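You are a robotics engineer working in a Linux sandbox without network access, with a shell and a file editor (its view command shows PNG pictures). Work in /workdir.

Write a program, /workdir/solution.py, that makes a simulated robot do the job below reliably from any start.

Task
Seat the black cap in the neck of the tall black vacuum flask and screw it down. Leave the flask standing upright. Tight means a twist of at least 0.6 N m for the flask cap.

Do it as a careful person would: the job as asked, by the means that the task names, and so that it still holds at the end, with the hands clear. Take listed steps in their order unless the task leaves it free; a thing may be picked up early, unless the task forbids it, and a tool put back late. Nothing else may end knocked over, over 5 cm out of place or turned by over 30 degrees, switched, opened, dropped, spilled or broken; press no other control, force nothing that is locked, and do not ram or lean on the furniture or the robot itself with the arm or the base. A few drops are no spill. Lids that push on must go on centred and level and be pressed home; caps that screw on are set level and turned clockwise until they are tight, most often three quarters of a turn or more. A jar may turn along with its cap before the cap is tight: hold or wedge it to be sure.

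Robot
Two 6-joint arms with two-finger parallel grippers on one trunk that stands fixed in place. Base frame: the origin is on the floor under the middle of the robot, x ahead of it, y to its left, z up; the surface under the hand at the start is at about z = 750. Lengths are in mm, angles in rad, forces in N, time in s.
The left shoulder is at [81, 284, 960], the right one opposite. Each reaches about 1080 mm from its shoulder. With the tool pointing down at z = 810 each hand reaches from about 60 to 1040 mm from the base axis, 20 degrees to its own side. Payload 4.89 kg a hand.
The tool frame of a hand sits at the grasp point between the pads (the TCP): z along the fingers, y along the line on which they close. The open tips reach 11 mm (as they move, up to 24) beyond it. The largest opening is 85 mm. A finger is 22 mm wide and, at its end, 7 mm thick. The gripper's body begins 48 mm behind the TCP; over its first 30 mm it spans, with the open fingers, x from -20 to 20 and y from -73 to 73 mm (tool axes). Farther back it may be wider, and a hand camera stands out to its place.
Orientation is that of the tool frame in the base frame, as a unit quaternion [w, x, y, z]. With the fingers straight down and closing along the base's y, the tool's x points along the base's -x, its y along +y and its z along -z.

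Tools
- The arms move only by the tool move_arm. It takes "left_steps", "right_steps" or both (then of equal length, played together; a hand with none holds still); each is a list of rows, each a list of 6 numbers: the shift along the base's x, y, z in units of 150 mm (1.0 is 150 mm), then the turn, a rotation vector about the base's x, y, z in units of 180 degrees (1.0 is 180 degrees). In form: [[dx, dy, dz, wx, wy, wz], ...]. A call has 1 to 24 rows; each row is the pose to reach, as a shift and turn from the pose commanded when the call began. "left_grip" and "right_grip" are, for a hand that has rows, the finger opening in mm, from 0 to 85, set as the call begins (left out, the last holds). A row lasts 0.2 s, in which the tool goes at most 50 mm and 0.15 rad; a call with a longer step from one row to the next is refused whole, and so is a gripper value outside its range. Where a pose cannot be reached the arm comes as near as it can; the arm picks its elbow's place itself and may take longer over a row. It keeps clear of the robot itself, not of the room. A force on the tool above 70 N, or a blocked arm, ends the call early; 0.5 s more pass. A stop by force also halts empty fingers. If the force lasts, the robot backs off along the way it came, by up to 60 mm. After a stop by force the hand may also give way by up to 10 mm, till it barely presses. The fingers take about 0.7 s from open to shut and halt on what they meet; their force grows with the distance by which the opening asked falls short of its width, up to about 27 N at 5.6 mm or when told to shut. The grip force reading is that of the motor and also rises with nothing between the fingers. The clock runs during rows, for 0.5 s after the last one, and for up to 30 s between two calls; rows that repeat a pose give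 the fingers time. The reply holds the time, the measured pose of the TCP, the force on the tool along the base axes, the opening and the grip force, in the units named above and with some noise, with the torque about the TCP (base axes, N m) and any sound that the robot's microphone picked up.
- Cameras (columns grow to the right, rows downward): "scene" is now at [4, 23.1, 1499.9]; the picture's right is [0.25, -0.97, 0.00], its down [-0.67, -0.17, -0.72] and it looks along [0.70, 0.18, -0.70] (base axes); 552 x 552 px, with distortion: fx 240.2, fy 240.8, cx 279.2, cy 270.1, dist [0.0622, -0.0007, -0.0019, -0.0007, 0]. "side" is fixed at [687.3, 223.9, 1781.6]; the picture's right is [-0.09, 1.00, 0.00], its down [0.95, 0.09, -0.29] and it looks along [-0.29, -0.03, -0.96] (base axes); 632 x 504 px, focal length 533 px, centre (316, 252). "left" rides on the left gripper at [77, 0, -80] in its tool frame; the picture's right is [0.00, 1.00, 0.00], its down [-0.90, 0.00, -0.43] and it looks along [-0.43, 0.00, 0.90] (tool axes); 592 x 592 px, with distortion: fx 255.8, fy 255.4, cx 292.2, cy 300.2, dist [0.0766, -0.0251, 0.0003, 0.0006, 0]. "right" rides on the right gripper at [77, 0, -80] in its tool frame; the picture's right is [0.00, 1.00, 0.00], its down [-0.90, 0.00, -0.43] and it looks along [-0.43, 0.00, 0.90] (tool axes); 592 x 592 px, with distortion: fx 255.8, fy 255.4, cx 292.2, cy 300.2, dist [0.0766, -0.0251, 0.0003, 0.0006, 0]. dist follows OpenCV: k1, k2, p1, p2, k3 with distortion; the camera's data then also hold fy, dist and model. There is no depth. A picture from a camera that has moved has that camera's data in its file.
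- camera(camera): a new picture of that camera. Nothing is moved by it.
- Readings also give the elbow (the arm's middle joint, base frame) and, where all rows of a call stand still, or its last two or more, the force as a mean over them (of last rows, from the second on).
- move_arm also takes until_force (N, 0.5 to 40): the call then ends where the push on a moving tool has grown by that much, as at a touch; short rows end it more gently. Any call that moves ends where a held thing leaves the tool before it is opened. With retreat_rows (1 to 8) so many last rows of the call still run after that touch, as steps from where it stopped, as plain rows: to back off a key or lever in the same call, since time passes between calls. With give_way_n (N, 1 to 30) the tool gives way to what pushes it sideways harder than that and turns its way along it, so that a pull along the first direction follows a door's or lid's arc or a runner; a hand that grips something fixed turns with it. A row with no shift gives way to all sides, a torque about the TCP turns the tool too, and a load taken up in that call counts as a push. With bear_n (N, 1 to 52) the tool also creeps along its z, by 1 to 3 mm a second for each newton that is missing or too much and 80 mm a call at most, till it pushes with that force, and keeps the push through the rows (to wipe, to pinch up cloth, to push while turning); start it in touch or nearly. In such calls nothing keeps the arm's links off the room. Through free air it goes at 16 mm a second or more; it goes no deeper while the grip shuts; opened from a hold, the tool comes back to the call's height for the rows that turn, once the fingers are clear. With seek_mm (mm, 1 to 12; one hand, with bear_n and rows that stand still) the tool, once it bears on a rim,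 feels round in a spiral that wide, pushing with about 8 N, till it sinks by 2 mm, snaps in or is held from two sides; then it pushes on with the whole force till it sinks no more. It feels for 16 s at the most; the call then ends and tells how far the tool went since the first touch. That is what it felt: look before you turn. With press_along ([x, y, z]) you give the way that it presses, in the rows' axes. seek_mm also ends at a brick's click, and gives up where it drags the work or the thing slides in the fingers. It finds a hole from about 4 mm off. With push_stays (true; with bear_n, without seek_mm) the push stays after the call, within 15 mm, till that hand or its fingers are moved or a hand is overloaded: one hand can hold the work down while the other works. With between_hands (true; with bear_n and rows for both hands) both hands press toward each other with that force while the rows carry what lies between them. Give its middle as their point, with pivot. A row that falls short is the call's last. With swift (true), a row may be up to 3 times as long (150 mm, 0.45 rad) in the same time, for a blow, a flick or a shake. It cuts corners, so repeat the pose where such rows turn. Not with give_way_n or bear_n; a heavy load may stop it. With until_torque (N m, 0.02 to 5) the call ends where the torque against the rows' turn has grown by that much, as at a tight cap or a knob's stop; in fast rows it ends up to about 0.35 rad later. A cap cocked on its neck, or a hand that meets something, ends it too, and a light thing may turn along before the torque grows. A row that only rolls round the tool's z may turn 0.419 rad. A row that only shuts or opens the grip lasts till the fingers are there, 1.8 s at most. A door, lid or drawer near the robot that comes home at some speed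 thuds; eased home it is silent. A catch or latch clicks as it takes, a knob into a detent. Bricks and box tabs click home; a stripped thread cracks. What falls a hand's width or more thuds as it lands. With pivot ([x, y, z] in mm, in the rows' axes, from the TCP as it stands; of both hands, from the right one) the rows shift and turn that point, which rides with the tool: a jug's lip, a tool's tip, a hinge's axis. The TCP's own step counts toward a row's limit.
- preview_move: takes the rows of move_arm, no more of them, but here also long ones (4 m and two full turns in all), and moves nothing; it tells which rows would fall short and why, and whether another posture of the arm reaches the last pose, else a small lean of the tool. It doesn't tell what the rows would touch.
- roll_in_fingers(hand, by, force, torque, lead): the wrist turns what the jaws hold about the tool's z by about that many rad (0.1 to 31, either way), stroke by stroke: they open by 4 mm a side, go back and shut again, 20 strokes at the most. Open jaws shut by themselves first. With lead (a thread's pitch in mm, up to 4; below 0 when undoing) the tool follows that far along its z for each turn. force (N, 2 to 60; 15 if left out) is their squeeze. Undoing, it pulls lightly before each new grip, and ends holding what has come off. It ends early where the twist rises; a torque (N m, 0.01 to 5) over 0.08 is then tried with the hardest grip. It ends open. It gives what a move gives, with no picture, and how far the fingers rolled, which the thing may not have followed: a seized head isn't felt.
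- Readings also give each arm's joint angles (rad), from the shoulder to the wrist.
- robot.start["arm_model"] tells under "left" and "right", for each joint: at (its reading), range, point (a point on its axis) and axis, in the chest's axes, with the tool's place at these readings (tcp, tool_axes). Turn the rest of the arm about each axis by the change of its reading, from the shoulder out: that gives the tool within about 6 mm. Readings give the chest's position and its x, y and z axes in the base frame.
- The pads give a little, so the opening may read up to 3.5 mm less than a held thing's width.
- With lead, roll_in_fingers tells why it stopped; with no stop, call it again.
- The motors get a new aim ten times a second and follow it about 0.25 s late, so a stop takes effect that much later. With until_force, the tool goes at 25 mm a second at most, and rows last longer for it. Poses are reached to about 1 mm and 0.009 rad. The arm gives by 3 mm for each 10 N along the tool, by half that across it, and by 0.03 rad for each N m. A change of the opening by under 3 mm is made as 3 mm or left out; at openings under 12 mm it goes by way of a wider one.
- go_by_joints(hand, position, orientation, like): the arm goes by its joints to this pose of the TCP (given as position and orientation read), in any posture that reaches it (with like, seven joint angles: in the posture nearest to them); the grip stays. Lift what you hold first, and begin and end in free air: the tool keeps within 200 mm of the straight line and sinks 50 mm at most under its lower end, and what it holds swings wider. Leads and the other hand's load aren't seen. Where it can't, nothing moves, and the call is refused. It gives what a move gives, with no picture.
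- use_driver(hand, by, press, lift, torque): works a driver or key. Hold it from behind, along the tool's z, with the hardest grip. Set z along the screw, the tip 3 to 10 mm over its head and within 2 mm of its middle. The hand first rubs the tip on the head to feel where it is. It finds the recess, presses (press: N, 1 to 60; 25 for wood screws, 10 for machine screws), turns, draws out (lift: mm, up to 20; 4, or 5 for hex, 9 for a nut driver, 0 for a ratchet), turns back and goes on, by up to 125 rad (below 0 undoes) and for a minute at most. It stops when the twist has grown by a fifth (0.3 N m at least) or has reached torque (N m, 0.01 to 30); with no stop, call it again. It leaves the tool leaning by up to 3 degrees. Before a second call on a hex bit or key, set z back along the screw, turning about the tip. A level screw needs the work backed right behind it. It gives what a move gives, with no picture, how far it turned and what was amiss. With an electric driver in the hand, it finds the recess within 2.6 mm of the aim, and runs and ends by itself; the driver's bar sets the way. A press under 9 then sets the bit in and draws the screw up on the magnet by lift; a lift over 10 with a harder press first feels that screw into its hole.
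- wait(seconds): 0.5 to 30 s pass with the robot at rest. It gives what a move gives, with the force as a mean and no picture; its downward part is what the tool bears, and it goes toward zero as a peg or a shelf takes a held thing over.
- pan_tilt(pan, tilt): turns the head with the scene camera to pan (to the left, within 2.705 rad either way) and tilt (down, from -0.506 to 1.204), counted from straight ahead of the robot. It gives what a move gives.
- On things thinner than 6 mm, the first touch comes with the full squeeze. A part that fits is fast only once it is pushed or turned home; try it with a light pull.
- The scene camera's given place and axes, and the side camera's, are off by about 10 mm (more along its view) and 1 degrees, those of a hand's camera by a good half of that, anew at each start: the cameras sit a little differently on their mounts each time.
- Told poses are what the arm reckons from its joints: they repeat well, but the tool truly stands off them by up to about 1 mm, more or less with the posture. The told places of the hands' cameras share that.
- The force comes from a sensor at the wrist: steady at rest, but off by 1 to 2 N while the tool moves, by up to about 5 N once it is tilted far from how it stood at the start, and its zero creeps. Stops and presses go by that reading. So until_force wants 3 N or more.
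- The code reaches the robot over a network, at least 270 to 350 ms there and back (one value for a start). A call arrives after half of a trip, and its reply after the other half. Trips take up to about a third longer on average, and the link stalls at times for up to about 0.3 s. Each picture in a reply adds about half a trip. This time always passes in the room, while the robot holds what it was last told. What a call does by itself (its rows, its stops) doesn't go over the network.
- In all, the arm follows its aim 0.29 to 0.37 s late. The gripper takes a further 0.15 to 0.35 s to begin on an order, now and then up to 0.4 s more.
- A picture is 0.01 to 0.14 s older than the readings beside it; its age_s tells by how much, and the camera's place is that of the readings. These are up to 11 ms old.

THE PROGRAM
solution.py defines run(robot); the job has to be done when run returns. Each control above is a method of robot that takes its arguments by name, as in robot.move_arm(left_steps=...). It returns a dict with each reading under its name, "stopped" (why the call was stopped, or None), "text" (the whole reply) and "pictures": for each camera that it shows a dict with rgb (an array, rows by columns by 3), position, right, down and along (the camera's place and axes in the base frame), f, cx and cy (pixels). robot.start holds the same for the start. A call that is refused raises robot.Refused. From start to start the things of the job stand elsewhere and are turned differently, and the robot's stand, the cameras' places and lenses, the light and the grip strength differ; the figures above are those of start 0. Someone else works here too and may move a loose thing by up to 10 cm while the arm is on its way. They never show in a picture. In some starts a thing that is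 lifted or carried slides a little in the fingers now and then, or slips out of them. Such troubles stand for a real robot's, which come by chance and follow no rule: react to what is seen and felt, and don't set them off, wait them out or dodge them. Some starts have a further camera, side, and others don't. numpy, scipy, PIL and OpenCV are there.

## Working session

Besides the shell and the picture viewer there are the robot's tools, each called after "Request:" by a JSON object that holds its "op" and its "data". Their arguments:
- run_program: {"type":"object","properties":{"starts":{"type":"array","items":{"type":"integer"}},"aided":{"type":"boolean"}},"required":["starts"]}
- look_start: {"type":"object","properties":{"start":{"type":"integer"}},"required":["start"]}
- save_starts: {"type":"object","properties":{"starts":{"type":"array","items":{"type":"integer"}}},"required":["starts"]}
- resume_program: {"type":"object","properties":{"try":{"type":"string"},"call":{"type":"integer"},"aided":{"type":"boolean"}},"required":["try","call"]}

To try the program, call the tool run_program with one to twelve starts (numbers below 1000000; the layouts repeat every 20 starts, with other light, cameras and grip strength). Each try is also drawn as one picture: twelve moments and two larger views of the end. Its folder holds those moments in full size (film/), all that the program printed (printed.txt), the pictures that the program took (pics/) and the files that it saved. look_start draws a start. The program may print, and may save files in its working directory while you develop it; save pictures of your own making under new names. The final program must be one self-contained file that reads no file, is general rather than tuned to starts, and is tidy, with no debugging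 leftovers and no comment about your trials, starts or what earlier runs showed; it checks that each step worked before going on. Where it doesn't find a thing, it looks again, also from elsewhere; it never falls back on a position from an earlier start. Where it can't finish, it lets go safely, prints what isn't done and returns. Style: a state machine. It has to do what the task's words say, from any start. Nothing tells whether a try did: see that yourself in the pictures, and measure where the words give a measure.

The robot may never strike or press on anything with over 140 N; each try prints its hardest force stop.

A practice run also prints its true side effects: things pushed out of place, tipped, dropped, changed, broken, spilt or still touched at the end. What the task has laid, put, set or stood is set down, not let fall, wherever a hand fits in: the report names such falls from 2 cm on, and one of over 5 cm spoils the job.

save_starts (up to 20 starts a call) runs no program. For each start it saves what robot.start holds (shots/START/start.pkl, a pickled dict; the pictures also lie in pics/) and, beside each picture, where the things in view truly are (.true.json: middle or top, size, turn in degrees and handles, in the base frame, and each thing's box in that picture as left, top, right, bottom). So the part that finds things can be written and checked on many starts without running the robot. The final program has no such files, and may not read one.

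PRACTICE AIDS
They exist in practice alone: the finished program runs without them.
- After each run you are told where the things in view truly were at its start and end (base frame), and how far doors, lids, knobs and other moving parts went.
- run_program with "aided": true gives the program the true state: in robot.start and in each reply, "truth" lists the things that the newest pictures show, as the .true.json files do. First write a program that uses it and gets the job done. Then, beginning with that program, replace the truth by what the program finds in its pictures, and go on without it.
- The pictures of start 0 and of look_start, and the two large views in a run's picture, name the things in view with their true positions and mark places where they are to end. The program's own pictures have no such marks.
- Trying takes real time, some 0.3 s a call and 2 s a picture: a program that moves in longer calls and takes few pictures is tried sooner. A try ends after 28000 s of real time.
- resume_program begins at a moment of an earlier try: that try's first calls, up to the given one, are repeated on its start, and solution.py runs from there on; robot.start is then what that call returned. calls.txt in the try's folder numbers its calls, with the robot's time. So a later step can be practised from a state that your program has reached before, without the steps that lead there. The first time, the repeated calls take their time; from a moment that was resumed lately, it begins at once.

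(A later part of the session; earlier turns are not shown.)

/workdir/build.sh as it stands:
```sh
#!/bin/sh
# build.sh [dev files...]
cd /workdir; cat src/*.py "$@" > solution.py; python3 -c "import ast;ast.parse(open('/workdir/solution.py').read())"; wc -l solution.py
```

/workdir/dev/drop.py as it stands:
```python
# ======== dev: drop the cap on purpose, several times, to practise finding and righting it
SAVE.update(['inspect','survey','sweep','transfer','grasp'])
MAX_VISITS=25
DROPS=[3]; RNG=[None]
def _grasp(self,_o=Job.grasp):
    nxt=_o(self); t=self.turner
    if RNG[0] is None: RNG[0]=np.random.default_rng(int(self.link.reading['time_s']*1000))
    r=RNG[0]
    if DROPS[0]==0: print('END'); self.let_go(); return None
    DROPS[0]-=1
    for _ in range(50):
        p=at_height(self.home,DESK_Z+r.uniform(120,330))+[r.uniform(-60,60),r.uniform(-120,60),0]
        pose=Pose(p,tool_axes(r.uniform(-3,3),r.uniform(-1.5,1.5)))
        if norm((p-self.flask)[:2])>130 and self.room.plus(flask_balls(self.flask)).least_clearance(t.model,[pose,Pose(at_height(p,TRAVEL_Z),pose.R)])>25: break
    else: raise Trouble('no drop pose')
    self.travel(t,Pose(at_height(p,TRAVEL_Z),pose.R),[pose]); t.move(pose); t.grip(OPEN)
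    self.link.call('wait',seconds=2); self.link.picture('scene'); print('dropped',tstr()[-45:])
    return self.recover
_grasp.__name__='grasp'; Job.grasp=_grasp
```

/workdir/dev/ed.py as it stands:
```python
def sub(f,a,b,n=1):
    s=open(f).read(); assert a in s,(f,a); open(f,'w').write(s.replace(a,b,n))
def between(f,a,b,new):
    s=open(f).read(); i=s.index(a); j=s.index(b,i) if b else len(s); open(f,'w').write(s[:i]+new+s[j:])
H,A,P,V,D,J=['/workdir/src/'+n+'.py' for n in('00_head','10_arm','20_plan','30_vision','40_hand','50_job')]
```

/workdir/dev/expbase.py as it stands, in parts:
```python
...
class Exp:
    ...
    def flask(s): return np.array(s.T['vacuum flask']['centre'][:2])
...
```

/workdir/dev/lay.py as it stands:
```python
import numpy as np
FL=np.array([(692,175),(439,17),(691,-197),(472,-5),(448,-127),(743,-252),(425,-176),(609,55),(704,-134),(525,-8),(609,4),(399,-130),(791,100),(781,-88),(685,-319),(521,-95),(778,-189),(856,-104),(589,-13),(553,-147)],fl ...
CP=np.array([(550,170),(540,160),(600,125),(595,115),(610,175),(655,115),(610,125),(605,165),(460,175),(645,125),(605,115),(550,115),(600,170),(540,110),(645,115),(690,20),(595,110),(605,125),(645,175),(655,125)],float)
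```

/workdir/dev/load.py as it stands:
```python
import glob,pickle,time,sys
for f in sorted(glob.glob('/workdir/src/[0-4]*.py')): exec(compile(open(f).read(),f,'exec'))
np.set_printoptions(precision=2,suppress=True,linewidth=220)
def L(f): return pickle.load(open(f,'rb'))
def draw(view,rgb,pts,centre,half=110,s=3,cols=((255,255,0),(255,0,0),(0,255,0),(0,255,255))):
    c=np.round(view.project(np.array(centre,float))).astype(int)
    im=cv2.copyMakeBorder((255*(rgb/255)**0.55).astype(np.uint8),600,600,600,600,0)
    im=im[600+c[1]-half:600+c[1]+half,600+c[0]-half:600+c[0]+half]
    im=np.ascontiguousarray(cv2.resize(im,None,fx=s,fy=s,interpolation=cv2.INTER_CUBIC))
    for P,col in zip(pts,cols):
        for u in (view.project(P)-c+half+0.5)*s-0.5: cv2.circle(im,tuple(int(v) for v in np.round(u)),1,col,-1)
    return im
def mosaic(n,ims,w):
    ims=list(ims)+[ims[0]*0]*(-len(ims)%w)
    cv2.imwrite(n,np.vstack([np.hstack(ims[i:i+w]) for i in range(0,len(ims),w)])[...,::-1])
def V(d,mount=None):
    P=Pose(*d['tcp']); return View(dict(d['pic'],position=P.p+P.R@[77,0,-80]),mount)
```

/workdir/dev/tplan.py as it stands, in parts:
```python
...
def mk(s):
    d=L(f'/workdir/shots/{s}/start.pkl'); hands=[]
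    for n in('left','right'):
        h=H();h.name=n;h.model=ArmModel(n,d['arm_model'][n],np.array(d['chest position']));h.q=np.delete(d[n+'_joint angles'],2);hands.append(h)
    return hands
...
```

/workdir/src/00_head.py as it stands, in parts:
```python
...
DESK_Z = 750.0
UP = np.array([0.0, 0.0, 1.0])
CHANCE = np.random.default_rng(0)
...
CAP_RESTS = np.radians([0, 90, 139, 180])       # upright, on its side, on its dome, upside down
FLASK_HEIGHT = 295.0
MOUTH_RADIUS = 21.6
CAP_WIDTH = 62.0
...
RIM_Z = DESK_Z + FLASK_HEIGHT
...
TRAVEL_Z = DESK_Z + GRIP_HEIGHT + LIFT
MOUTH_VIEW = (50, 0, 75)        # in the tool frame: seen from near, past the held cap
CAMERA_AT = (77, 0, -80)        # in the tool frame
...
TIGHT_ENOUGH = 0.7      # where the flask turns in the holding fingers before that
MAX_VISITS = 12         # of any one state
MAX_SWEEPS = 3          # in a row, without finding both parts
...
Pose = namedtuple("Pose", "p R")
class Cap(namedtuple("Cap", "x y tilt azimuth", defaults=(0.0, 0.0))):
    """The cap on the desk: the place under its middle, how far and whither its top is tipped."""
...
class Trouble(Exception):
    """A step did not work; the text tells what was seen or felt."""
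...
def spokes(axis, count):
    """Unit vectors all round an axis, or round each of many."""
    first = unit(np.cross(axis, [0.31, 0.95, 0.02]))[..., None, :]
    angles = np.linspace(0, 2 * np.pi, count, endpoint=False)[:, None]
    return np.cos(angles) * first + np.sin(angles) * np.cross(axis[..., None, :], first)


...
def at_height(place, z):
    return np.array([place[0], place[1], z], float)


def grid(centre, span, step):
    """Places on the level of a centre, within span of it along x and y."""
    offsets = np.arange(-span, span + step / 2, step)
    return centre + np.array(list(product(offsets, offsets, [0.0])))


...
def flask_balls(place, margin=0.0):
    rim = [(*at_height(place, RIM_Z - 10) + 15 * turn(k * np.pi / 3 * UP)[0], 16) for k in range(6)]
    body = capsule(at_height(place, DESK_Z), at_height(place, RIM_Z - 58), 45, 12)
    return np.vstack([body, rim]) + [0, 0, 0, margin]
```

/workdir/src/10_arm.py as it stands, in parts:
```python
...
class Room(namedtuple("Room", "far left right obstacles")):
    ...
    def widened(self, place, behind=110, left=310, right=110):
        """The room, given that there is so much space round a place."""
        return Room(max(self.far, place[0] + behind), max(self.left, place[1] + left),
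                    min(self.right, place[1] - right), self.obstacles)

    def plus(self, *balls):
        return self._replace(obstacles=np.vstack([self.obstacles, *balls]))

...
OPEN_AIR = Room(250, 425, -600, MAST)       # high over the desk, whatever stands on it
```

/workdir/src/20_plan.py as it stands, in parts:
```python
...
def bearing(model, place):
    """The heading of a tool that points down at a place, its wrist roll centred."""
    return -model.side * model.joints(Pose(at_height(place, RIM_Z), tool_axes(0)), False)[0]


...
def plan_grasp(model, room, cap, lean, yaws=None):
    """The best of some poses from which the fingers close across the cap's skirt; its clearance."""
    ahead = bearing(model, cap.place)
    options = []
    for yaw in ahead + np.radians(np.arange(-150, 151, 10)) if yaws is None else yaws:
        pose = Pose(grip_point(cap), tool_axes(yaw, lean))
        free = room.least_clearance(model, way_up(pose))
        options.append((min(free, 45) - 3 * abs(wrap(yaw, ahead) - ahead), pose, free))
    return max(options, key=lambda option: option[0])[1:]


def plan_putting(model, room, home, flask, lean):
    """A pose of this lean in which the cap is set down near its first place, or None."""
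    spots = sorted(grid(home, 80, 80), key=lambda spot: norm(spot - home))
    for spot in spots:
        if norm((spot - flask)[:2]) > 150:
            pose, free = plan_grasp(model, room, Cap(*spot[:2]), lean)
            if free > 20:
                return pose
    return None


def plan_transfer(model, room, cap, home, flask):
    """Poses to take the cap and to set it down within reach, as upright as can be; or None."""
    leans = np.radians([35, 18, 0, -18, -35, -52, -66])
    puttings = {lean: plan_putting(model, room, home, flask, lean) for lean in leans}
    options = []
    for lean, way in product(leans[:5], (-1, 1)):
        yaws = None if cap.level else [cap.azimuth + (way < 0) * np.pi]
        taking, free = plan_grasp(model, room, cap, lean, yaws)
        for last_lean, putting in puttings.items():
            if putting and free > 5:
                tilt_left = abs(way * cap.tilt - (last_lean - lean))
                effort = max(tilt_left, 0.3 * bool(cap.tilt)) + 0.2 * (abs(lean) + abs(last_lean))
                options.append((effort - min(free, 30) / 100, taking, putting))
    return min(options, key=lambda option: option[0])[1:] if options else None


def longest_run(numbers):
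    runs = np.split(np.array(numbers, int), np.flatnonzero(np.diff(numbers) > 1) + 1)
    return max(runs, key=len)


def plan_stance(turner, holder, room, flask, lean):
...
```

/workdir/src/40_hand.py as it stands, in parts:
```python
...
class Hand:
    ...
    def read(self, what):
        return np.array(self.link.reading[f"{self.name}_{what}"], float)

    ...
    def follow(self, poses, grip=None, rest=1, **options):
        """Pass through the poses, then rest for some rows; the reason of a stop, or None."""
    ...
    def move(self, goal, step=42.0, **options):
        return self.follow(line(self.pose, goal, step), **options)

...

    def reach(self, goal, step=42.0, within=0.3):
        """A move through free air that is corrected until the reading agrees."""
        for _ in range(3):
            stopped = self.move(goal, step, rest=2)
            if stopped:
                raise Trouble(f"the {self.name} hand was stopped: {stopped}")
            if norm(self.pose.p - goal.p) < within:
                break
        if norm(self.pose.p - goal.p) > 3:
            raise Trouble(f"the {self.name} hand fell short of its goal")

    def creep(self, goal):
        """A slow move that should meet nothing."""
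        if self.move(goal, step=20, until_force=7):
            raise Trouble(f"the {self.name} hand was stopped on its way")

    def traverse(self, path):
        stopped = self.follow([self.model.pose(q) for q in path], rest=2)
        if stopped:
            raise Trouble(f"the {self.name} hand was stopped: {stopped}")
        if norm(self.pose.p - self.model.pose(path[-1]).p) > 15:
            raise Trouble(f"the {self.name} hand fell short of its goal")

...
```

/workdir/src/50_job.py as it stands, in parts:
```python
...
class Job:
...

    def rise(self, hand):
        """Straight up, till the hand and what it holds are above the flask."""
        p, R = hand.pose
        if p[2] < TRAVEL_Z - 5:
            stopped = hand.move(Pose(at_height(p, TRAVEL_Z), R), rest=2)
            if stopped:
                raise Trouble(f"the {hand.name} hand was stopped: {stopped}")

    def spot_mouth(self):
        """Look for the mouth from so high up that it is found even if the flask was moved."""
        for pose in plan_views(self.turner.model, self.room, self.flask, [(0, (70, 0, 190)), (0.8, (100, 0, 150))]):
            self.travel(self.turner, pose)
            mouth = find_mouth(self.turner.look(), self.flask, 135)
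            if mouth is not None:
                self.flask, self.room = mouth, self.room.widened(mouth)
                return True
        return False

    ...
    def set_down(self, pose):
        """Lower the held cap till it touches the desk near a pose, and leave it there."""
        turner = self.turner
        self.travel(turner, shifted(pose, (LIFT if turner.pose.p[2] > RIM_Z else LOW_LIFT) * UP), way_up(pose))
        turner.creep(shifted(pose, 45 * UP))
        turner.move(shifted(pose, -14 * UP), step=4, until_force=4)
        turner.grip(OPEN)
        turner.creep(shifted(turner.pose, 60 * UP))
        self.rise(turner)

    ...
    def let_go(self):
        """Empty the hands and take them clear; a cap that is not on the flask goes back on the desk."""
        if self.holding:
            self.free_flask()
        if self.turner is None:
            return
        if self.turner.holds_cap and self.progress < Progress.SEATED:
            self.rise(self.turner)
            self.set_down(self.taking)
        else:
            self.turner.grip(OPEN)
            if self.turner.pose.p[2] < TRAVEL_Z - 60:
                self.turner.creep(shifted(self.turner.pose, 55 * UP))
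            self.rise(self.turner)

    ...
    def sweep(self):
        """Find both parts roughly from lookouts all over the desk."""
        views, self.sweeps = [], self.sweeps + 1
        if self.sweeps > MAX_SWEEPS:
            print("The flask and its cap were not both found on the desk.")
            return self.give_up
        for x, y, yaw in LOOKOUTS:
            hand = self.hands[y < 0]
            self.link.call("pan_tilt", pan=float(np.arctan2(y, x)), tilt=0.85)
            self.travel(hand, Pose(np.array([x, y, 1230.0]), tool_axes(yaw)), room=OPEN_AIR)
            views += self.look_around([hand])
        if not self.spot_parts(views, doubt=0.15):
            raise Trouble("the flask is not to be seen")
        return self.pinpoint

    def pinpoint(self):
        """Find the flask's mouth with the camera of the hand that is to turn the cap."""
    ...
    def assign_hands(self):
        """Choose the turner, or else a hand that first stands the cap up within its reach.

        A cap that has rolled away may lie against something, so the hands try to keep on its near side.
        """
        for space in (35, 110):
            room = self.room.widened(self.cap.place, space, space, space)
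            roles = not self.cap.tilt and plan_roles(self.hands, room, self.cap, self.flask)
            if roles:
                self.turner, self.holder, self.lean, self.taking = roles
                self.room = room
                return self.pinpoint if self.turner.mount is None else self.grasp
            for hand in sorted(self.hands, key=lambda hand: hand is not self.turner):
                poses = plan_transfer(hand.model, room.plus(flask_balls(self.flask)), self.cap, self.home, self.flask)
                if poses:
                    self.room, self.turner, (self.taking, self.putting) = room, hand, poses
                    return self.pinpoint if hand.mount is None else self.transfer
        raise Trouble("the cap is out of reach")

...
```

```bash
cd /workdir && cat > /tmp/t1.py <<'E'
import sys
sys.path.insert(0,'/workdir/dev')
from tplan import *
import load
g=plan_grasp.__globals__
for s in map(int,sys.argv[1:]):
  fl=at_height(FL[s],RIM_Z); home=at_height(CP[s],DESK_Z); room=OPEN_AIR.widened(fl).widened(home).plus(flask_balls(fl))
  row=[]
  for lift in (345,100):
    g['LIFT']=lift
    for h in mk(s):
      row.append(h.name[0]+''.join('x' if plan_putting(h.model,room,home,fl,np.radians(l)) else '.' for l in (-52,-58,-62,-66,-70)))
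  g['LIFT']=345
  for h in mk(s):
      row.append(h.name[0]+''.join('%3d'%max(-9,plan_grasp(h.model,room,Cap(*home[:2]),np.radians(l))[1]) for l in (35,40,44)))
  print(s,*row,flush=True)
E
python3 /tmp/t1.py 0 1 2 3 4 5 6 7 8 9 > /tmp/o1 & python3 /tmp/t1.py 10 11 12 13 14 15 16 17 18 19 > /tmp/o2; wait; cat /tmp/o1 /tmp/o2; grep -A45 "STATE transfer" runs/026_start151/log.txt | sed -n '1,22p' | cut -c1-150
```

```text
0 lxxx.. rxxxxx lxxxxx rxxxxx l 24 13  5 r 24 13  5
1 lxxx.. rxxxx. lxxx.. rxxxx. l 24 13  5 r -7 -3  5
2 lxxxxx rxxxx. lxxxxx rxxxx. l 24 13  5 r 24 13  5
3 lxxx.. rxxxx. lxxxx. rxxxx. l 24 13  5 r  4 11  5
4 lxxx.. rxxxx. lxxxxx rxxxx. l 24 13  5 r 24 13  5
5 lxxx.. rxxxxx lxxxxx rxxxxx l 24 13  5 r 24 13  5
6 lxxx.. rxxxx. lxxxxx rxxxx. l 24 13  5 r 24 13  5
7 lxxx.. rxxx.. lxxx.. rxxx.. l 17 13  5 r  8 12  5
8 lxxxxx rxxxxx lxxxxx rxxxxx l 24 13  5 r 24 13  5
9 lxxx.. rxxxx. lxxxx. rxxxx. l 24 13  5 r  2  1  5
10 lxxx.. rxxx.. lxxx.. rxxx.. l 10 10  5 r 10 13  5
11 lxxx.. rxxxx. lxxxxx rxxxx. l 24 13  5 r 24 13  5
12 lxxxxx rxxxxx lxxxxx rxxxxx l 24 13  5 r 24 13  5
13 lxxxxx rxxxxx lxxxxx rxxxxx l 24 13  5 r 24 13  5
14 lxxx.. rxxxxx lxxxxx rxxxxx l 24 13  5 r 24 13  5
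15 lxxx.. rxxxx. lxxx.. rxxxx. l 24 13  5 r 24 13  5
16 lxxxxx rxxxxx lxxxxx rxxxxx l 24 13  5 r 24 13  5
17 lxxxxx rxxxxx lxxxxx rxxxxx l 24 13  5 r 24 13  5
18 lxxx.. rxxx.. lxxx.. rxxx.. l 24 13  5 r  7 13  5
19 lxxx.. rxxx.. lxxxx. rxxx.. l 24 13  5 r 24 13  5
STATE transfer va [399.0, -130.0, 897.0] y77.0 t0 cap [464.0, 198.0, 773.0] y157.0 t180
   248.6 move r n9 [463.5, 195.8, 1123.2] w85.1 g0.0 F[0.0, -0.7, 1.2] T[0.06, 0.12, 0.0] 
   249.8 move r n1 [463.6, 195.9, 1123.1] w85.1 g0.0 F[-0.3, -0.4, 1.3] T[0.02, 0.08, -0.03] 
  pic 60 right va [399.0, -130.0, 897.0] y77.0 t0 cap [464.0, 198.0, 773.0] y157.0 t180
   260.2 move r n12 [463.3, 196.3, 906.9] w85.1 g0.1 F[-0.2, -0.9, 1.5] T[0.05, 0.11, 0.03] 
  pic 61 right va [399.0, -130.0, 897.0] y77.0 t0 cap [464.0, 198.0, 773.0] y157.0 t180
   264.7 move r n5 [463.1, 198.2, 837.4] w85.1 g0.1 F[-0.6, -0.8, 1.7] T[0.06, 0.09, 0.01] 
  pic 62 right va [399.0, -130.0, 897.0] y77.0 t0 cap [464.0, 198.0, 773.0] y157.0 t180
   266.8 move r n3 [463.2, 198.1, 837.6] w85.1 g0.0 F[-0.6, -0.9, 1.3] T[0.08, 0.06, 0.0] 
   270.4 move r n5 [463.1, 198.1, 776.8] w85.1 g0.1 F[0.4, -1.3, 1.5] T[0.11, 0.17, 0.05] 
   272.8 move r n1 [463.0, 198.2, 777.0] w61.6 g36.9 F[0.1, -0.8, 1.3] T[0.08, 0.13, 0.02] 
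   274.6 move r n4 [462.8, 197.4, 857.9] w61.6 g37.7 F[-0.4, -0.9, 0.1] T[0.09, 0.02, -0.01] 
   280.5 move r n24 [538.8, 151.1, 864.2] w61.6 g37.1 F[-0.5, -1.5, 0.6] T[0.13, 0.11, 0.11] 
   282.1 move r n3 [549.3, 120.4, 855.4] w61.6 g37.8 F[-0.1, -1.0, 0.5] T[0.08, 0.11, 0.05] 
   284.6 move r n3 [549.7, 120.3, 821.1] w61.6 g37.5 F[-0.4, -1.4, 0.7] T[0.13, 0.11, 0.11] 
   287.9 move r n16 [550.1, 120.6, 782.0] w61.6 g37.5 F[-0.1, -1.0, 2.6] T[0.16, 0.14, 0.12] STOP stopped in row 12 (right hand): the force on the too
   289.7 move r n1 [550.1, 120.5, 782.0] w85.1 g0.0 F[-0.1, -1.5, 1.4] T[0.15, 0.16, 0.11] 
   293.2 move r n4 [549.3, 120.1, 842.1] w85.1 g0.1 F[-0.2, -1.5, 0.7] T[0.13, 0.07, 0.1] 
   296.0 move r n9 [549.2, 120.7, 1120.9] w85.1 g0.1 F[-0.5, -1.1, 0.9] T[0.11, 0.06, 0.07] 
  cpu 0.8 flask [ 399.08 -129.44 1045.  ] cap [463.14 197.96 180.     0.  ] leads [(549, 120)] off None lean 0.24434609527920614 right None turned 0.0
STATE inspect va [399.0, -130.0, 897.0] y77.0 t0 cap [591.0, 99.0, 773.0] y-133.0 t180
   298.7 move l n7 [359.6, 469.8, 1439.7] w85.1 g0.1 F[0.0, 0.2, -0.3] T[-0.03, -0.02, 0.01] 
```

```bash
cd /workdir && awk '/STATE assign_hands.*588.0, -220/{f=1} f{print; n++} n>26{exit}' runs/026_start142/log.txt | cut -c1-210
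```

```text
STATE assign_hands va [691.0, -197.0, 897.0] y-116.0 t0 cap [588.0, -220.0, 773.0] y-89.0 t0
  cpu 0.4 flask [ 691.05 -197.64 1045.  ] cap [ 587.93 -221.22    0.      0.  ] leads [(587, -221)] off None lean 0.0 right None turned 0.0
STATE grasp va [691.0, -197.0, 897.0] y-116.0 t0 cap [588.0, -220.0, 773.0] y-89.0 t0
   510.9 move r n3 [588.1, -221.0, 1120.8] w85.1 g0.0 F[-0.4, 0.7, 0.4] T[-0.1, -0.05, 0.0] 
   512.0 move r n1 [588.2, -220.9, 1120.7] w85.1 g0.0 F[-0.1, 0.6, 0.4] T[-0.08, 0.0, 0.0] 
  pic 107 right va [691.0, -197.0, 897.0] y-116.0 t0 cap [588.0, -220.0, 773.0] y-89.0 t0
   522.4 move r n12 [587.7, -221.2, 906.1] w85.1 g0.1 F[-1.1, 0.0, 0.5] T[0.0, -0.16, 0.0] 
  pic 108 right va [691.0, -197.0, 897.0] y-116.0 t0 cap [588.0, -220.0, 773.0] y-89.0 t0
   526.8 move r n5 [588.1, -220.4, 835.8] w85.1 g0.2 F[-0.5, 0.7, 1.0] T[-0.09, -0.07, 0.01] 
  pic 109 right va [691.0, -197.0, 897.0] y-116.0 t0 cap [588.0, -220.0, 773.0] y-89.0 t0
   528.8 move r n3 [588.5, -219.1, 835.9] w85.1 g0.1 F[-1.0, 0.0, 0.8] T[0.0, -0.13, 0.01] 
   530.3 move r n3 [588.0, -220.6, 835.9] w85.1 g0.0 F[-1.4, -0.1, 1.1] T[0.02, -0.2, 0.0] 
   531.8 move r n3 [588.6, -219.1, 835.7] w85.1 g0.1 F[-1.3, 0.6, 0.3] T[-0.09, -0.2, 0.01] 
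   535.3 move r n4 [588.3, -220.2, 776.7] w85.1 g0.1 F[-0.6, 0.6, 0.3] T[-0.07, -0.08, 0.01] 
   537.6 move r n1 [588.3, -220.2, 776.8] w61.6 g29.5 F[-0.6, 0.3, 0.3] T[-0.03, -0.08, 0.01] 
   540.6 move r n11 [587.7, -219.6, 1121.1] w61.6 g29.4 F[-0.2, 0.5, -0.1] T[-0.09, -0.03, 0.0] 
  cpu 0.6 flask [ 691.05 -197.64 1045.  ] cap [ 588.33 -219.78    0.      0.  ] leads [(587, -221)] off None lean 0.0 right None turned 0.0
   542.1 move r n3 [589.0, -220.1, 1121.0] w61.6 g29.4 F[-0.6, 0.8, -0.6] T[-0.12, -0.09, -0.01] 
   546.1 move r n17 [588.8, -220.6, 1040.2] w26.0 g1.7 F[-0.9, 1.1, 0.3] T[-0.15, -0.13, 0.02] STOP stopped in row 5 (right hand): the held thing left the tool;
STATE recover va [691.0, -197.0, 897.0] y-116.0 t0 cap [592.0, -278.0, 782.0] y108.0 t141
   548.1 move r n1 [588.7, -220.6, 1040.2] w85.1 g0.2 F[-0.7, 0.7, 0.7] T[-0.08, -0.09, 0.02] 
   551.4 move r n4 [588.4, -220.6, 1095.2] w85.1 g0.0 F[0.4, 0.5, -0.7] T[-0.06, 0.06, 0.0] 
   552.9 move r n3 [588.2, -220.4, 1121.9] w85.1 g0.0 F[-0.5, 0.8, -0.7] T[-0.13, -0.07, 0.0] 
   556.7 wait r n0 [588.3, -220.4, 1121.8] w85.1 g0.0 F[-0.6, 0.9, -1.1] T[-0.14, -0.08, -0.01] 
  cpu 0.0 flask [ 691.05 -197.64 1045.  ] cap [ 588.33 -219.78    0.      0.  ] leads [(587, -221)] off None lean 0.0 right None turned 0.0
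STATE survey va [691.0, -197.0, 897.0] y-116.0 t0 cap [592.0, -277.0, 775.0] y108.0 t139
  pic 110 scene va [691.0, -197.0, 897.0] y-116.0 t0 cap [592.0, -277.0, 775.0] y108.0 t139
```

```bash
cd /workdir && python3 - <<'E'
import sys; sys.path.insert(0,'dev')
from ed import *
between(P,"def plan_putting(","def longest_run(",'''def plan_putting(model, room, home, flask, lean):
    """A pose of this lean in which the cap is set down near its first place, or None."""
    for spot in sorted(grid(home, 80, 80), key=lambda spot: norm(spot - home) + 100 * CHANCE.random()):
        if norm((spot - flask)[:2]) > 150:
            pose, free = plan_grasp(model, room, Cap(*spot[:2]), lean)
            if free > 20:
                return pose
    return None


def plan_transfer(hands, room, cap, home, flask):
    """A hand and its poses to take the cap and to set it down within reach; or None.

    The cap is put so that it falls upright. Where the wrist cannot tip it that far, it is
    laid on its dome, from where the next transfer can.
    """
    room, options = room.plus(flask_balls(flask)), []
    for hand in hands:
        puttings = {lean: plan_putting(hand.model, room, home, flask, lean) for lean in PUTTING_LEANS}
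        for lean, way in product(TAKING_LEANS, (-1, 1)):
            yaws = None if cap.level else [cap.azimuth + (way < 0) * np.pi]
            taking, free = plan_grasp(hand.model, room, cap, lean, yaws)
            for last_lean, putting in puttings.items():
                tilt = abs(way * cap.tilt - (last_lean - lean))
                effort = tilt if tilt < TIPPING else 1.5 + 0.2 * way + 3 * abs(tilt - CAP_RESTS[2])
                effort += 0.2 * (abs(lean) + abs(last_lean) + (hand.mount is None)) - min(free, 30) / 100
                if putting and free > 5:
                    options.append((effort, (hand, taking, putting)))
    return min(options, key=lambda option: option[0])[1] if options else None


''')
sub(H,"FLASK_HEIGHT = 295.0\n","TIPPING = np.radians(44)                        # from a smaller tilt the cap falls upright\nFLASK_HEIGHT = 295.0\n")
sub(H,"MOUTH_VIEW = (50","TAKING_LEANS = np.radians([35, 18, 0, -18, -35])        # of the fingers, for standing the cap up\nPUTTING_LEANS = np.radians([35, 18, 0, -23, -41, -62, -66])\nMOUTH_VIEW = (50")
between(J,"            for hand in sorted(self.hands, key=lambda hand: hand is not self.turner):","        raise Trouble(\"the cap is out of reach\")",'''            transfer = plan_transfer(self.hands, room, self.cap, self.home, self.flask)
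            if transfer:
                self.room, (self.turner, self.taking, self.putting) = room, transfer
                return self.pinpoint if self.turner.mount is None else self.transfer
''')
sub(D,'''        if self.move(goal, step=20, until_force=7):
            raise Trouble(f"the {self.name} hand was stopped on its way")
''','''        self.unhindered(self.move(goal, step=20, until_force=7))
''')
sub(D,'''            stopped = self.move(goal, step, rest=2)
            if stopped:
                raise Trouble(f"the {self.name} hand was stopped: {stopped}")
''','''            self.unhindered(self.move(goal, step, rest=2))
''')
sub(D,'''        stopped = self.follow([self.model.pose(q) for q in path], rest=2)
        if stopped:
            raise Trouble(f"the {self.name} hand was stopped: {stopped}")
''','''        self.unhindered(self.follow([self.model.pose(q) for q in path], rest=2))
''')
sub(D,'''    def reach(self''','''    def unhindered(self, stopped):
        if stopped:
            raise Trouble(f"the {self.name} hand was {stopped.split(';')[0]}")

    def reach(self''')
between(J,"    def rise(self","    def spot_mouth(","")
sub(D,"    def traverse(self",'''    def rise(self):
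        """Straight up, till the hand and what it holds are above the flask."""
        p, R = self.pose
        if p[2] < TRAVEL_Z - 5:
            self.unhindered(self.move(Pose(at_height(p, TRAVEL_Z), R), rest=2))

    def traverse(self''')
s=open(J).read().replace("self.rise(self.turner)","self.turner.rise()").replace("self.rise(turner)","turner.rise()"); open(J,'w').write(s)
E
python3 dev/lint.py
cat > /tmp/t1.py <<'E'
import sys
sys.path.insert(0,'/workdir/dev')
from tplan import *
rng=np.random.default_rng(int(sys.argv[1]))
def lean_of(p): 
    x,y,_=p.R[:,1]; yaw=np.arctan2(-x,y); z=p.R[:,2]; return np.arctan2(z@[np.cos(yaw),np.sin(yaw),0],-z[2]),yaw
for s in map(int,sys.argv[2:]):
  hands=mk(s); fl=at_height(FL[s],RIM_Z); home=at_height(CP[s],DESK_Z)
  for k in range(2):
    while True:
        p=home+[rng.uniform(-180,180),rng.uniform(-400,200),0]
        if norm((p-fl)[:2])>110: break
    cap=Cap(*p[:2],np.pi if k else CAP_RESTS[2],0 if k else rng.uniform(0,6.28)); out=[]; t=time.time()
    room=OPEN_AIR.widened(fl).widened(home)
    for n in range(5):
        for sp in (35,110):
            r=room.widened(cap.place,sp,sp,sp); tr=plan_transfer(hands,r,cap,home,fl)
            if tr: break
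        if not tr: out.append('NONE'); break
        h,a,b=tr; room=r; h.mount=1
        ax=b.R@a.R.T@cap.axis; tilt=np.degrees(np.arccos(ax[2]))
        out.append('%s(%.0f,%.0f)->%.0f'%(h.name[0],np.degrees(lean_of(a)[0]),np.degrees(lean_of(b)[0]),tilt))
        if tilt<45: break
        cap=Cap(*b.p[:2],CAP_RESTS[2],np.arctan2(ax[1],ax[0]))
    print(s,(p-fl)[:2].round(),180 if k else 139,*out,'%.0fs'%(time.time()-t),flush=True)
E
python3 /tmp/t1.py 1 0 1 2 3 4 5 6 7 8 9 > /tmp/o1 & python3 /tmp/t1.py 2 10 11 12 13 14 15 16 17 18 19 > /tmp/o2; wait; cat /tmp/o1 /tmp/o2
```

```text
undefined []
attrs? {'tilt', '_replace', 'far', 'left', 'obstacles', 'right', 'azimuth', 'x', 'p', 'y'}
unused ['run']
long [(311, 113), (687, 112), (692, 116), (717, 112), (925, 112), (960, 116), (1003, 111), (1251, 111)]
0 [-138.  165.] 139 l(-18,-23)->134 l(0,0)->139 r(35,-66)->38 16s
0 [  20. -218.] 180 r(18,-23)->139 r(35,-66)->38 15s
1 [ 73. 240.] 139 r(35,-66)->38 10s
1 [ 119. -240.] 180 r(0,-41)->139 r(35,-66)->38 27s
2 [  0. 245.] 139 r(35,-66)->38 4s
2 [-126.   44.] 180 r(18,-23)->139 l(35,-66)->38 14s
3 [ 37. 170.] 139 l(-18,-23)->134 l(18,18)->139 l(35,-62)->42 32s
3 [118. 308.] 180 l(-35,-62)->153 l(-18,-23)->134 l(18,18)->139 l(35,-62)->42 42s
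4 [328. 337.] 139 l(35,-66)->38 3s
4 [331. 212.] 180 l(18,-23)->139 l(35,-66)->38 9s
5 [-226.  341.] 139 r(35,-66)->38 4s
5 [-47. 517.] 180 r(35,0)->145 r(35,-66)->38 12s
6 [ 19. 218.] 139 l(35,-62)->42 4s
6 [ 27. 286.] 180 l(18,-23)->139 l(0,0)->139 l(35,-62)->42 17s
7 [123.  66.] 139 l(35,-66)->38 6s
7 [118.  16.] 180 l(18,-23)->139 l(0,0)->139 l(35,-66)->38 20s
8 [-240.  361.] 139 l(0,0)->139 r(35,-66)->38 5s
8 [-129.  319.] 180 l(18,-23)->139 r(35,-66)->38 8s
9 [ 223. -152.] 139 r(35,-66)->38 12s
9 [   9. -218.] 180 r(0,-41)->139 r(35,-66)->38 18s
10 [ -90. -110.] 139 r(35,-62)->42 6s
10 [-151.   71.] 180 r(18,-23)->139 l(18,18)->139 r(35,-62)->42 27s
11 [233. -42.] 139 r(18,18)->139 r(35,-66)->38 13s
11 [ 70. 239.] 180 r(18,-23)->139 r(35,-66)->38 20s
12 [-169. -240.] 139 l(35,-66)->38 4s
12 [-130.  -76.] 180 l(18,-23)->139 l(35,-66)->38 13s
13 [-193.  378.] 139 r(35,-66)->38 4s
13 [-280.  -90.] 180 r(18,-23)->139 r(35,-66)->38 13s
14 [-95. 341.] 139 r(35,-66)->38 6s
14 [ 59. 225.] 180 r(18,-23)->139 r(35,-66)->38 16s
15 [322.  -2.] 139 r(35,-66)->38 10s
15 [  28. -222.] 180 r(18,-23)->139 l(35,-62)->42 12s
16 [-290.  430.] 139 r(35,-66)->38 4s
16 [-57. 286.] 180 r(18,-23)->139 r(35,-66)->38 10s
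17 [-285.  139.] 139 r(35,-66)->38 4s
17 [-121.   92.] 180 r(18,-23)->139 r(35,-66)->38 8s
18 [197. 156.] 139 l(0,0)->139 l(35,-66)->38 14s
18 [ 55. 204.] 180 l(18,-23)->139 l(0,0)->139 l(35,-62)->42 19s
19 [ 44. 186.] 139 l(0,0)->139 l(35,-62)->42 11s
19 [ -42. -105.] 180 r(18,-23)->139 l(0,0)->139 r(35,-62)->42 20s
```

```bash
cd /workdir && sed -i 's/pose=Pose(p,tool_axes(r.uniform(-3,3),r.uniform(-1.5,1.5)))/pose=Pose(p,tool_axes(r.uniform(-3,3),r.choice([-1,1])*r.uniform(0.7,1.5)))/' dev/drop.py && sed -i "s/if DROPS\[0\]==0: print('END'); self.let_go(); return None/if DROPS[0]==0: print('END'); return nxt/" dev/drop.py && cat dev/drop.py | sed -n 9p && ./build.sh dev/harness.py dev/drop.py
```

```text
    if DROPS[0]==0: print('END'); return nxt
1380 solution.py
```

Request:
{"op": "run_program", "data": {"starts": [151,141,143,155,159,157], "aided": true}}

```text
start 151: the program ran to its end; ended at 976 s after 388 calls; force stops 0; side effects: flask/cap was dropped, not set down; picture: runs/027_start151/film.png
truly, at the start (base frame, mm): vacuum flask middle [399.0, -130.0, 897.0], turned 77.0 degrees; flask cap middle [550.0, 120.0, 773.0], turned 90.0 degrees
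truly, at the end (base frame, mm): vacuum flask middle [399.0, -129.0, 897.0], turned 74.0 degrees; flask cap middle [399.0, -129.0, 1046.0], turned 76.0 degrees
dropped .0 t0 cap [554.0, -238.0, 773.0] y-128.0 t180
dropped 77.0 t0 cap [454.0, 247.0, 773.0] y-79.0 t180
dropped y77.0 t0 cap [401.0, 114.0, 773.0] y93.0 t180
END
The cap turned by 349 degrees and bore 0.83 N m.
Done: the cap is screwed tight and the flask stands upright.
surv pinp cali insp assi gras reco surv pinp insp assi tran insp assi tran insp assi gras reco surv pinp insp assi tran insp assi tran insp assi gras reco surv pinp insp assi tran insp assi tran insp assi gras aim seat hold scre rele chec 975.0 va [399.0, -129.0, 897.0] y74.0 t0 cap [399.0, -129.0, 1046.0] y76.0 t0

start 141: the program ran to its end; ended at 924 s after 398 calls; force stops 0; side effects: flask/cap was dropped, not set down; picture: runs/027_start141/film.png
truly, at the start (base frame, mm): vacuum flask middle [439.0, 17.0, 897.0], turned -32.0 degrees
truly, at the end (base frame, mm): vacuum flask middle [439.0, 17.0, 897.0], turned -34.0 degrees; flask cap middle [439.0, 17.0, 1046.0], turned -7.0 degrees
truly, parts that move: laptop lid turns from 0 (shut) to 115 (open) degrees: 115.5 at the start, 115.5 to 115.5 on the way, 115.5 at the end
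calibrate: the pictures of the mouth do not agree
dropped 32.0 t0 cap [539.0, 116.0, 773.0] y144.0 t180
transfer: the left hand was stopped in row 13 (left hand): the held thing left the tool
transfer: the left hand was stopped in row 14 (left hand): the held thing left the tool
dropped -32.0 t0 cap [852.0, 179.0, 773.0] y36.0 t180
dropped y-32.0 t0 cap [474.0, 230.0, 773.0] y132.0 t0
END
aim: the left hand was stopped in row 11 (left hand): the held thing left the tool
END
The cap turned by 349 degrees and bore 0.81 N m.
Done: the cap is screwed tight and the flask stands upright.
surv pinp cali reco surv pinp cali insp assi gras reco surv pinp insp assi tran reco surv pinp insp assi tran reco surv pinp insp assi gras reco surv pinp insp assi tran insp assi tran insp assi gras reco surv pinp insp assi gras aim reco surv pinp insp assi gras aim seat hold scre rele chec 923.5 va [439.0, 17.0, 897.0] y-34.0 t0 cap [439.0, 17.0, 1046.0] y-7.0 t0

start 143: the program ran to its end; ended at 1845 s after 695 calls; force stops 0; side effects: flask/cap tipped; picture: runs/027_start143/film.png
truly, at the start (base frame, mm): vacuum flask middle [472.0, -5.0, 897.0], turned 69.0 degrees
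truly, at the end (base frame, mm): vacuum flask middle [472.0, -5.0, 897.0], turned 69.0 degrees
dropped y69.0 t0 cap [550.0, 227.0, 773.0] y75.0 t180
transfer: the left hand was stopped in row 15 (left hand): the held thing left the tool
transfer: the left hand was stopped in row 24 (left hand): the held thing left the tool
grasp: the left hand was stopped in row 6 (left hand): the held thing left the tool
transfer: the left hand was stopped in row 15 (left hand): the held thing left the tool
transfer: the left hand was stopped in row 12 (left hand): the held thing left the tool
dropped ] y69.0 t0 cap [749.0, 0.0, 773.0] y45.0 t180
transfer: the left hand was stopped in row 6 (left hand): the held thing left the tool
transfer: the left hand was stopped in row 5 (left hand): the held thing left the tool
transfer: the left hand was stopped in row 5 (left hand): the held thing left the tool
transfer: the left hand was stopped in row 11 (left hand): the held thing left the tool
transfer: the left hand was stopped in row 4 (left hand): the held thing left the tool
transfer: the left hand was stopped in row 16 (left hand): the held thing left the tool
Not done: the cap is neither seated on the flask nor screwed down.
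surv pinp cali insp assi gras reco surv pinp insp assi tran insp assi tran insp assi tran insp assi tran reco surv pinp insp assi tran insp assi tran insp assi tran reco surv pinp insp assi gras reco surv pinp insp assi tran insp assi tran insp assi tran reco surv pinp insp assi tran reco surv pinp insp assi gras reco surv pinp insp assi tran insp assi tran reco surv pinp insp assi tran insp assi tran reco surv pinp insp assi tran reco surv pinp insp assi tran reco surv pinp insp assi tran insp assi tran reco surv pinp insp assi tran insp assi tran insp assi tran reco surv pinp give 1845.2 va [472.0, -5.0, 897.0] y69.0 t0 cap [595.0, 383.0, 775.0] y106.0 t139

start 155: the program ran to its end; ended at 262 s after 158 calls; force stops 0; side effects: none; picture: runs/027_start155/film.png
truly, at the start (base frame, mm): vacuum flask middle [521.0, -95.0, 897.0], turned 61.0 degrees
truly, at the end (base frame, mm): vacuum flask middle [521.0, -95.0, 897.0], turned 61.0 degrees
dropped y61.0 t0 cap [573.0, -153.0, 773.0] y-76.0 t0
The flask and its cap were not both found on the desk.
Not done: the cap is neither seated on the flask nor screwed down.
surv pinp cali insp assi gras reco surv pinp insp swee pinp insp swee pinp insp swee pinp insp swee give 262.2 va [521.0, -95.0, 897.0] y61.0 t0 cap [573.0, -153.0, 773.0] y-76.0 t0

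start 159: the program ran to its end; ended at 295 s after 168 calls; force stops 0; side effects: flask/cap tipped; flask/cap on the floor; picture: runs/027_start159/film.png
truly, at the start (base frame, mm): vacuum flask middle [553.0, -147.0, 897.0], turned -27.0 degrees
truly, at the end (base frame, mm): vacuum flask middle [553.0, -147.0, 897.0], turned -27.0 degrees; wide lead plug middle [600.0, -419.0, 754.0], turned 90.0 degrees; narrow lead plug middle [865.0, -379.0, 754.0], turned 90.0 degrees
dropped y-27.0 t0 cap [642.0, 120.0, 980.0] y83.0 t70
The flask and its cap were not both found on the desk.
Not done: the cap is neither seated on the flask nor screwed down.
surv pinp cali insp assi gras reco surv swee pinp insp swee pinp insp swee pinp insp swee give 294.5 va [553.0, -147.0, 897.0] y-27.0 t0 cap [642.0, 120.0, 980.0] y83.0 t70

start 157: the program ran to its end; ended at 1615 s after 748 calls; force stops 0; side effects: flask/cap was dropped, not set down; picture: runs/027_start157/film.png
truly, at the start (base frame, mm): vacuum flask middle [856.0, -104.0, 897.0], turned 0.0 degrees; flask cap middle [600.0, 120.0, 773.0], turned 90.0 degrees
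truly, at the end (base frame, mm): vacuum flask middle [855.0, -104.0, 897.0], turned -4.0 degrees; flask cap middle [855.0, -104.0, 1046.0], turned 39.0 degrees
truly, parts that move: laptop lid turns from 0 (shut) to 115 (open) degrees: 115.5 at the start, 115.5 to 115.5 on the way, 115.5 at the end
grasp: the right hand was stopped in row 11 (right hand): the held thing left the tool
dropped 0] y0.0 t0 cap [666.0, -56.0, 773.0] y77.0 t0
dropped y0.0 t0 cap [704.0, 245.0, 775.0] y167.0 t139
transfer: the right hand was stopped in row 4 (right hand): the held thing left the tool
grasp: the right hand was stopped in row 6 (right hand): the held thing left the tool
dropped 0] y0.0 t0 cap [589.0, 172.0, 773.0] y40.0 t0
grasp: the right hand was stopped in row 10 (right hand): the held thing left the tool
END
The cap turned by 353 degrees and bore 0.93 N m.
Not sure: the cap was tightened, but the flask is not seen standing with it.
surv swee pinp cali insp assi gras reco surv swee pinp insp assi tran insp assi gras reco surv swee pinp insp assi gras reco surv swee pinp insp assi tran reco surv pinp insp assi tran insp assi tran insp assi tran insp assi gras reco surv swee pinp insp assi gras reco surv swee pinp insp assi gras reco surv swee pinp insp assi tran insp assi tran insp assi gras aim seat hold scre rele chec 1614.5 va [855.0, -104.0, 897.0] y-4.0 t0 cap [855.0, -104.0, 1046.0] y39.0 t0
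```

```bash
cd /workdir && python3 - <<'E'
import sys; sys.path.insert(0,'dev')
from ed import *
between(P,"def plan_putting(","def longest_run(",'''def plan_putting(model, room, home, flask, lean, next_swing):
    """A pose of this lean in which the cap is set down near its first place, or None.

    With a next_swing, the hand must be able to take it up again there, turned by that much.
    """
    for spot in sorted(grid(home, 80, 80), key=lambda spot: norm(spot - home) + 100 * CHANCE.random()):
        cap = Cap(*spot[:2])
        yaws = [yaw for yaw in bearing(model, spot) + SWINGS if next_swing is None
                or plan_grasp(model, room, cap, TAKING_LEANS[0], [yaw + next_swing])[1] > 20]
        if yaws and norm((spot - flask)[:2]) > 150:
            pose, free = plan_grasp(model, room, cap, lean, yaws)
            if free > 20:
                return pose
    return None


def plan_transfer(hands, room, cap, home, flask):
    """A hand and its poses to take the cap and to set it down within reach; or None.

    The cap is put so that it falls upright. Where the wrist cannot tip it that far, it is
    laid on its dome, from where the next transfer can.
    """
    room, options = room.plus(flask_balls(flask)), []
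    for hand, lean, (way, swing) in product(hands, TAKING_LEANS, ((-1, 0.0), (1, np.pi))):
        yaws = None if cap.level else [cap.azimuth + np.pi - swing]
        taking, free = plan_grasp(hand.model, room, cap, lean, yaws)
        for last_lean in PUTTING_LEANS if free > 5 else []:
            tilt = abs(way * cap.tilt - (last_lean - lean))
            effort = tilt if tilt < TIPPING else 1.5 + 0.1 * way + 3 * abs(tilt - CAP_RESTS[2])
            effort += 0.2 * (abs(lean) + abs(last_lean) + (hand.mount is None)) - min(free, 30) / 100
            options.append((effort, hand, taking, last_lean, None if tilt < TIPPING else swing))
    for _, hand, taking, last_lean, swing in sorted(options, key=lambda option: option[0])[:16]:
        putting = plan_putting(hand.model, room, home, flask, last_lean, swing)
        if putting:
            return hand, taking, putting
    return None


''')
sub(P,"    for yaw in ahead + np.radians(np.arange(-150, 151, 10)) if yaws is None else yaws:","    for yaw in ahead + SWINGS if yaws is None else yaws:")
sub(H,"TAKING_LEANS = ","SWINGS = np.radians(np.arange(-150, 151, 10))           # of the wrist, for taking the cap\nTAKING_LEANS = ")
sub(H,"MAX_VISITS = 12 ","MAX_VISITS = 40 ")
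sub(J,'''            raise Trouble("the flask is not to be seen")
''','''            raise Trouble("the flask is not to be seen")
        if self.sweeps > 1:     # the cap may be hidden at the flask's foot
            self.leads += list(at_height(self.flask, DESK_Z) + 100 * spokes(UP, 7))
''')
E
python3 /tmp/t1.py 1 0 1 2 3 4 5 6 7 8 9 > /tmp/o1 & python3 /tmp/t1.py 2 10 11 12 13 14 15 16 17 18 19 > /tmp/o2; wait; cat /tmp/o1 /tmp/o2; ls runs/027_start141/pics | head -30; cat runs/027_start141/pics/$(ls runs/027_start141/pics | grep 'left.json' | sed -n 4p) | head -c 700
```

```text
0 [-138.  165.] 139 l(18,18)->139 l(35,-62)->42 2s
0 [  20. -218.] 180 l(18,-23)->139 l(35,-62)->42 7s
1 [ 73. 240.] 139 r(35,-66)->38 0s
1 [ 119. -240.] 180 l(35,0)->145 l(35,-62)->42 56s
2 [  0. 245.] 139 r(35,-66)->38 0s
2 [-126.   44.] 180 r(18,-23)->139 r(35,-66)->38 5s
3 [ 37. 170.] 139 l(0,18)->157 l(35,-62)->42 11s
3 [118. 308.] 180 l(35,18)->163 l(35,-62)->42 26s
4 [328. 337.] 139 l(35,-66)->38 1s
4 [331. 212.] 180 l(18,-23)->139 l(35,-66)->38 4s
5 [-226.  341.] 139 r(35,-66)->38 0s
5 [-47. 517.] 180 r(35,0)->145 r(35,-66)->38 3s
6 [ 19. 218.] 139 l(35,-62)->42 2s
6 [ 27. 286.] 180 l(18,-23)->139 l(35,-62)->42 8s
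7 [123.  66.] 139 l(35,-66)->38 1s
7 [118.  16.] 180 l(18,-23)->139 l(35,-66)->38 8s
8 [-240.  361.] 139 l(0,0)->139 l(35,-66)->38 1s
8 [-129.  319.] 180 l(18,-23)->139 l(35,-66)->38 4s
9 [ 223. -152.] 139 r(35,-66)->38 0s
9 [   9. -218.] 180 NONE 50s
10 [ -90. -110.] 139 r(35,-62)->42 1s
10 [-151.   71.] 180 NONE 72s
11 [233. -42.] 139 r(18,18)->139 r(35,-66)->38 1s
11 [ 70. 239.] 180 r(18,-23)->139 r(35,-66)->38 6s
12 [-169. -240.] 139 l(35,-66)->38 0s
12 [-130.  -76.] 180 l(18,-23)->139 l(35,-66)->38 5s
13 [-193.  378.] 139 r(35,-66)->38 0s
13 [-280.  -90.] 180 r(18,-23)->139 r(35,-66)->38 5s
14 [-95. 341.] 139 r(35,-66)->38 0s
14 [ 59. 225.] 180 r(18,-23)->139 r(35,-66)->38 3s
15 [322.  -2.] 139 r(35,-66)->38 0s
15 [  28. -222.] 180 r(18,-23)->139 r(35,-66)->38 4s
16 [-290.  430.] 139 r(35,-66)->38 0s
16 [-57. 286.] 180 r(18,-23)->139 r(35,-66)->38 3s
17 [-285.  139.] 139 r(35,-66)->38 0s
17 [-121.   92.] 180 r(18,-23)->139 r(35,-66)->38 4s
18 [197. 156.] 139 l(0,0)->139 l(35,-66)->38 1s
18 [ 55. 204.] 180 l(18,-23)->139 l(35,-62)->42 6s
19 [ 44. 186.] 139 l(35,-62)->42 1s
19 [ -42. -105.] 180 l(18,-23)->139 l(35,-62)->42 8s
000_left.json
000_left.png
000_right.json
000_right.png
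000_scene.json
000_scene.png
000_side.json
000_side.png
001_left.json
001_left.png
002_right.json
002_right.png
003_scene.json
003_scene.png
004_side.json
004_side.png
005_left.json
005_left.png
006_right.json
006_right.png
009_left.json
009_left.png
012_left.json
012_left.png
015_left.json
015_left.png
018_left.json
018_left.png
020_left.json
020_left.png
{"position": [417.4, 20.8, 1314.3], "right": [0.5508, 0.8346, -0.0002], "down": [0.7531, -0.4969, 0.4313], "along": [0.3599, -0.2377, -0.9022], "f": 255.8, "cx": 292.2, "cy": 300.2, "fy": 255.4, "dist": [0.0766, -0.0251, 0.0003, 0.0006, 0], "model": "radial", "age_s": 0.025}
```

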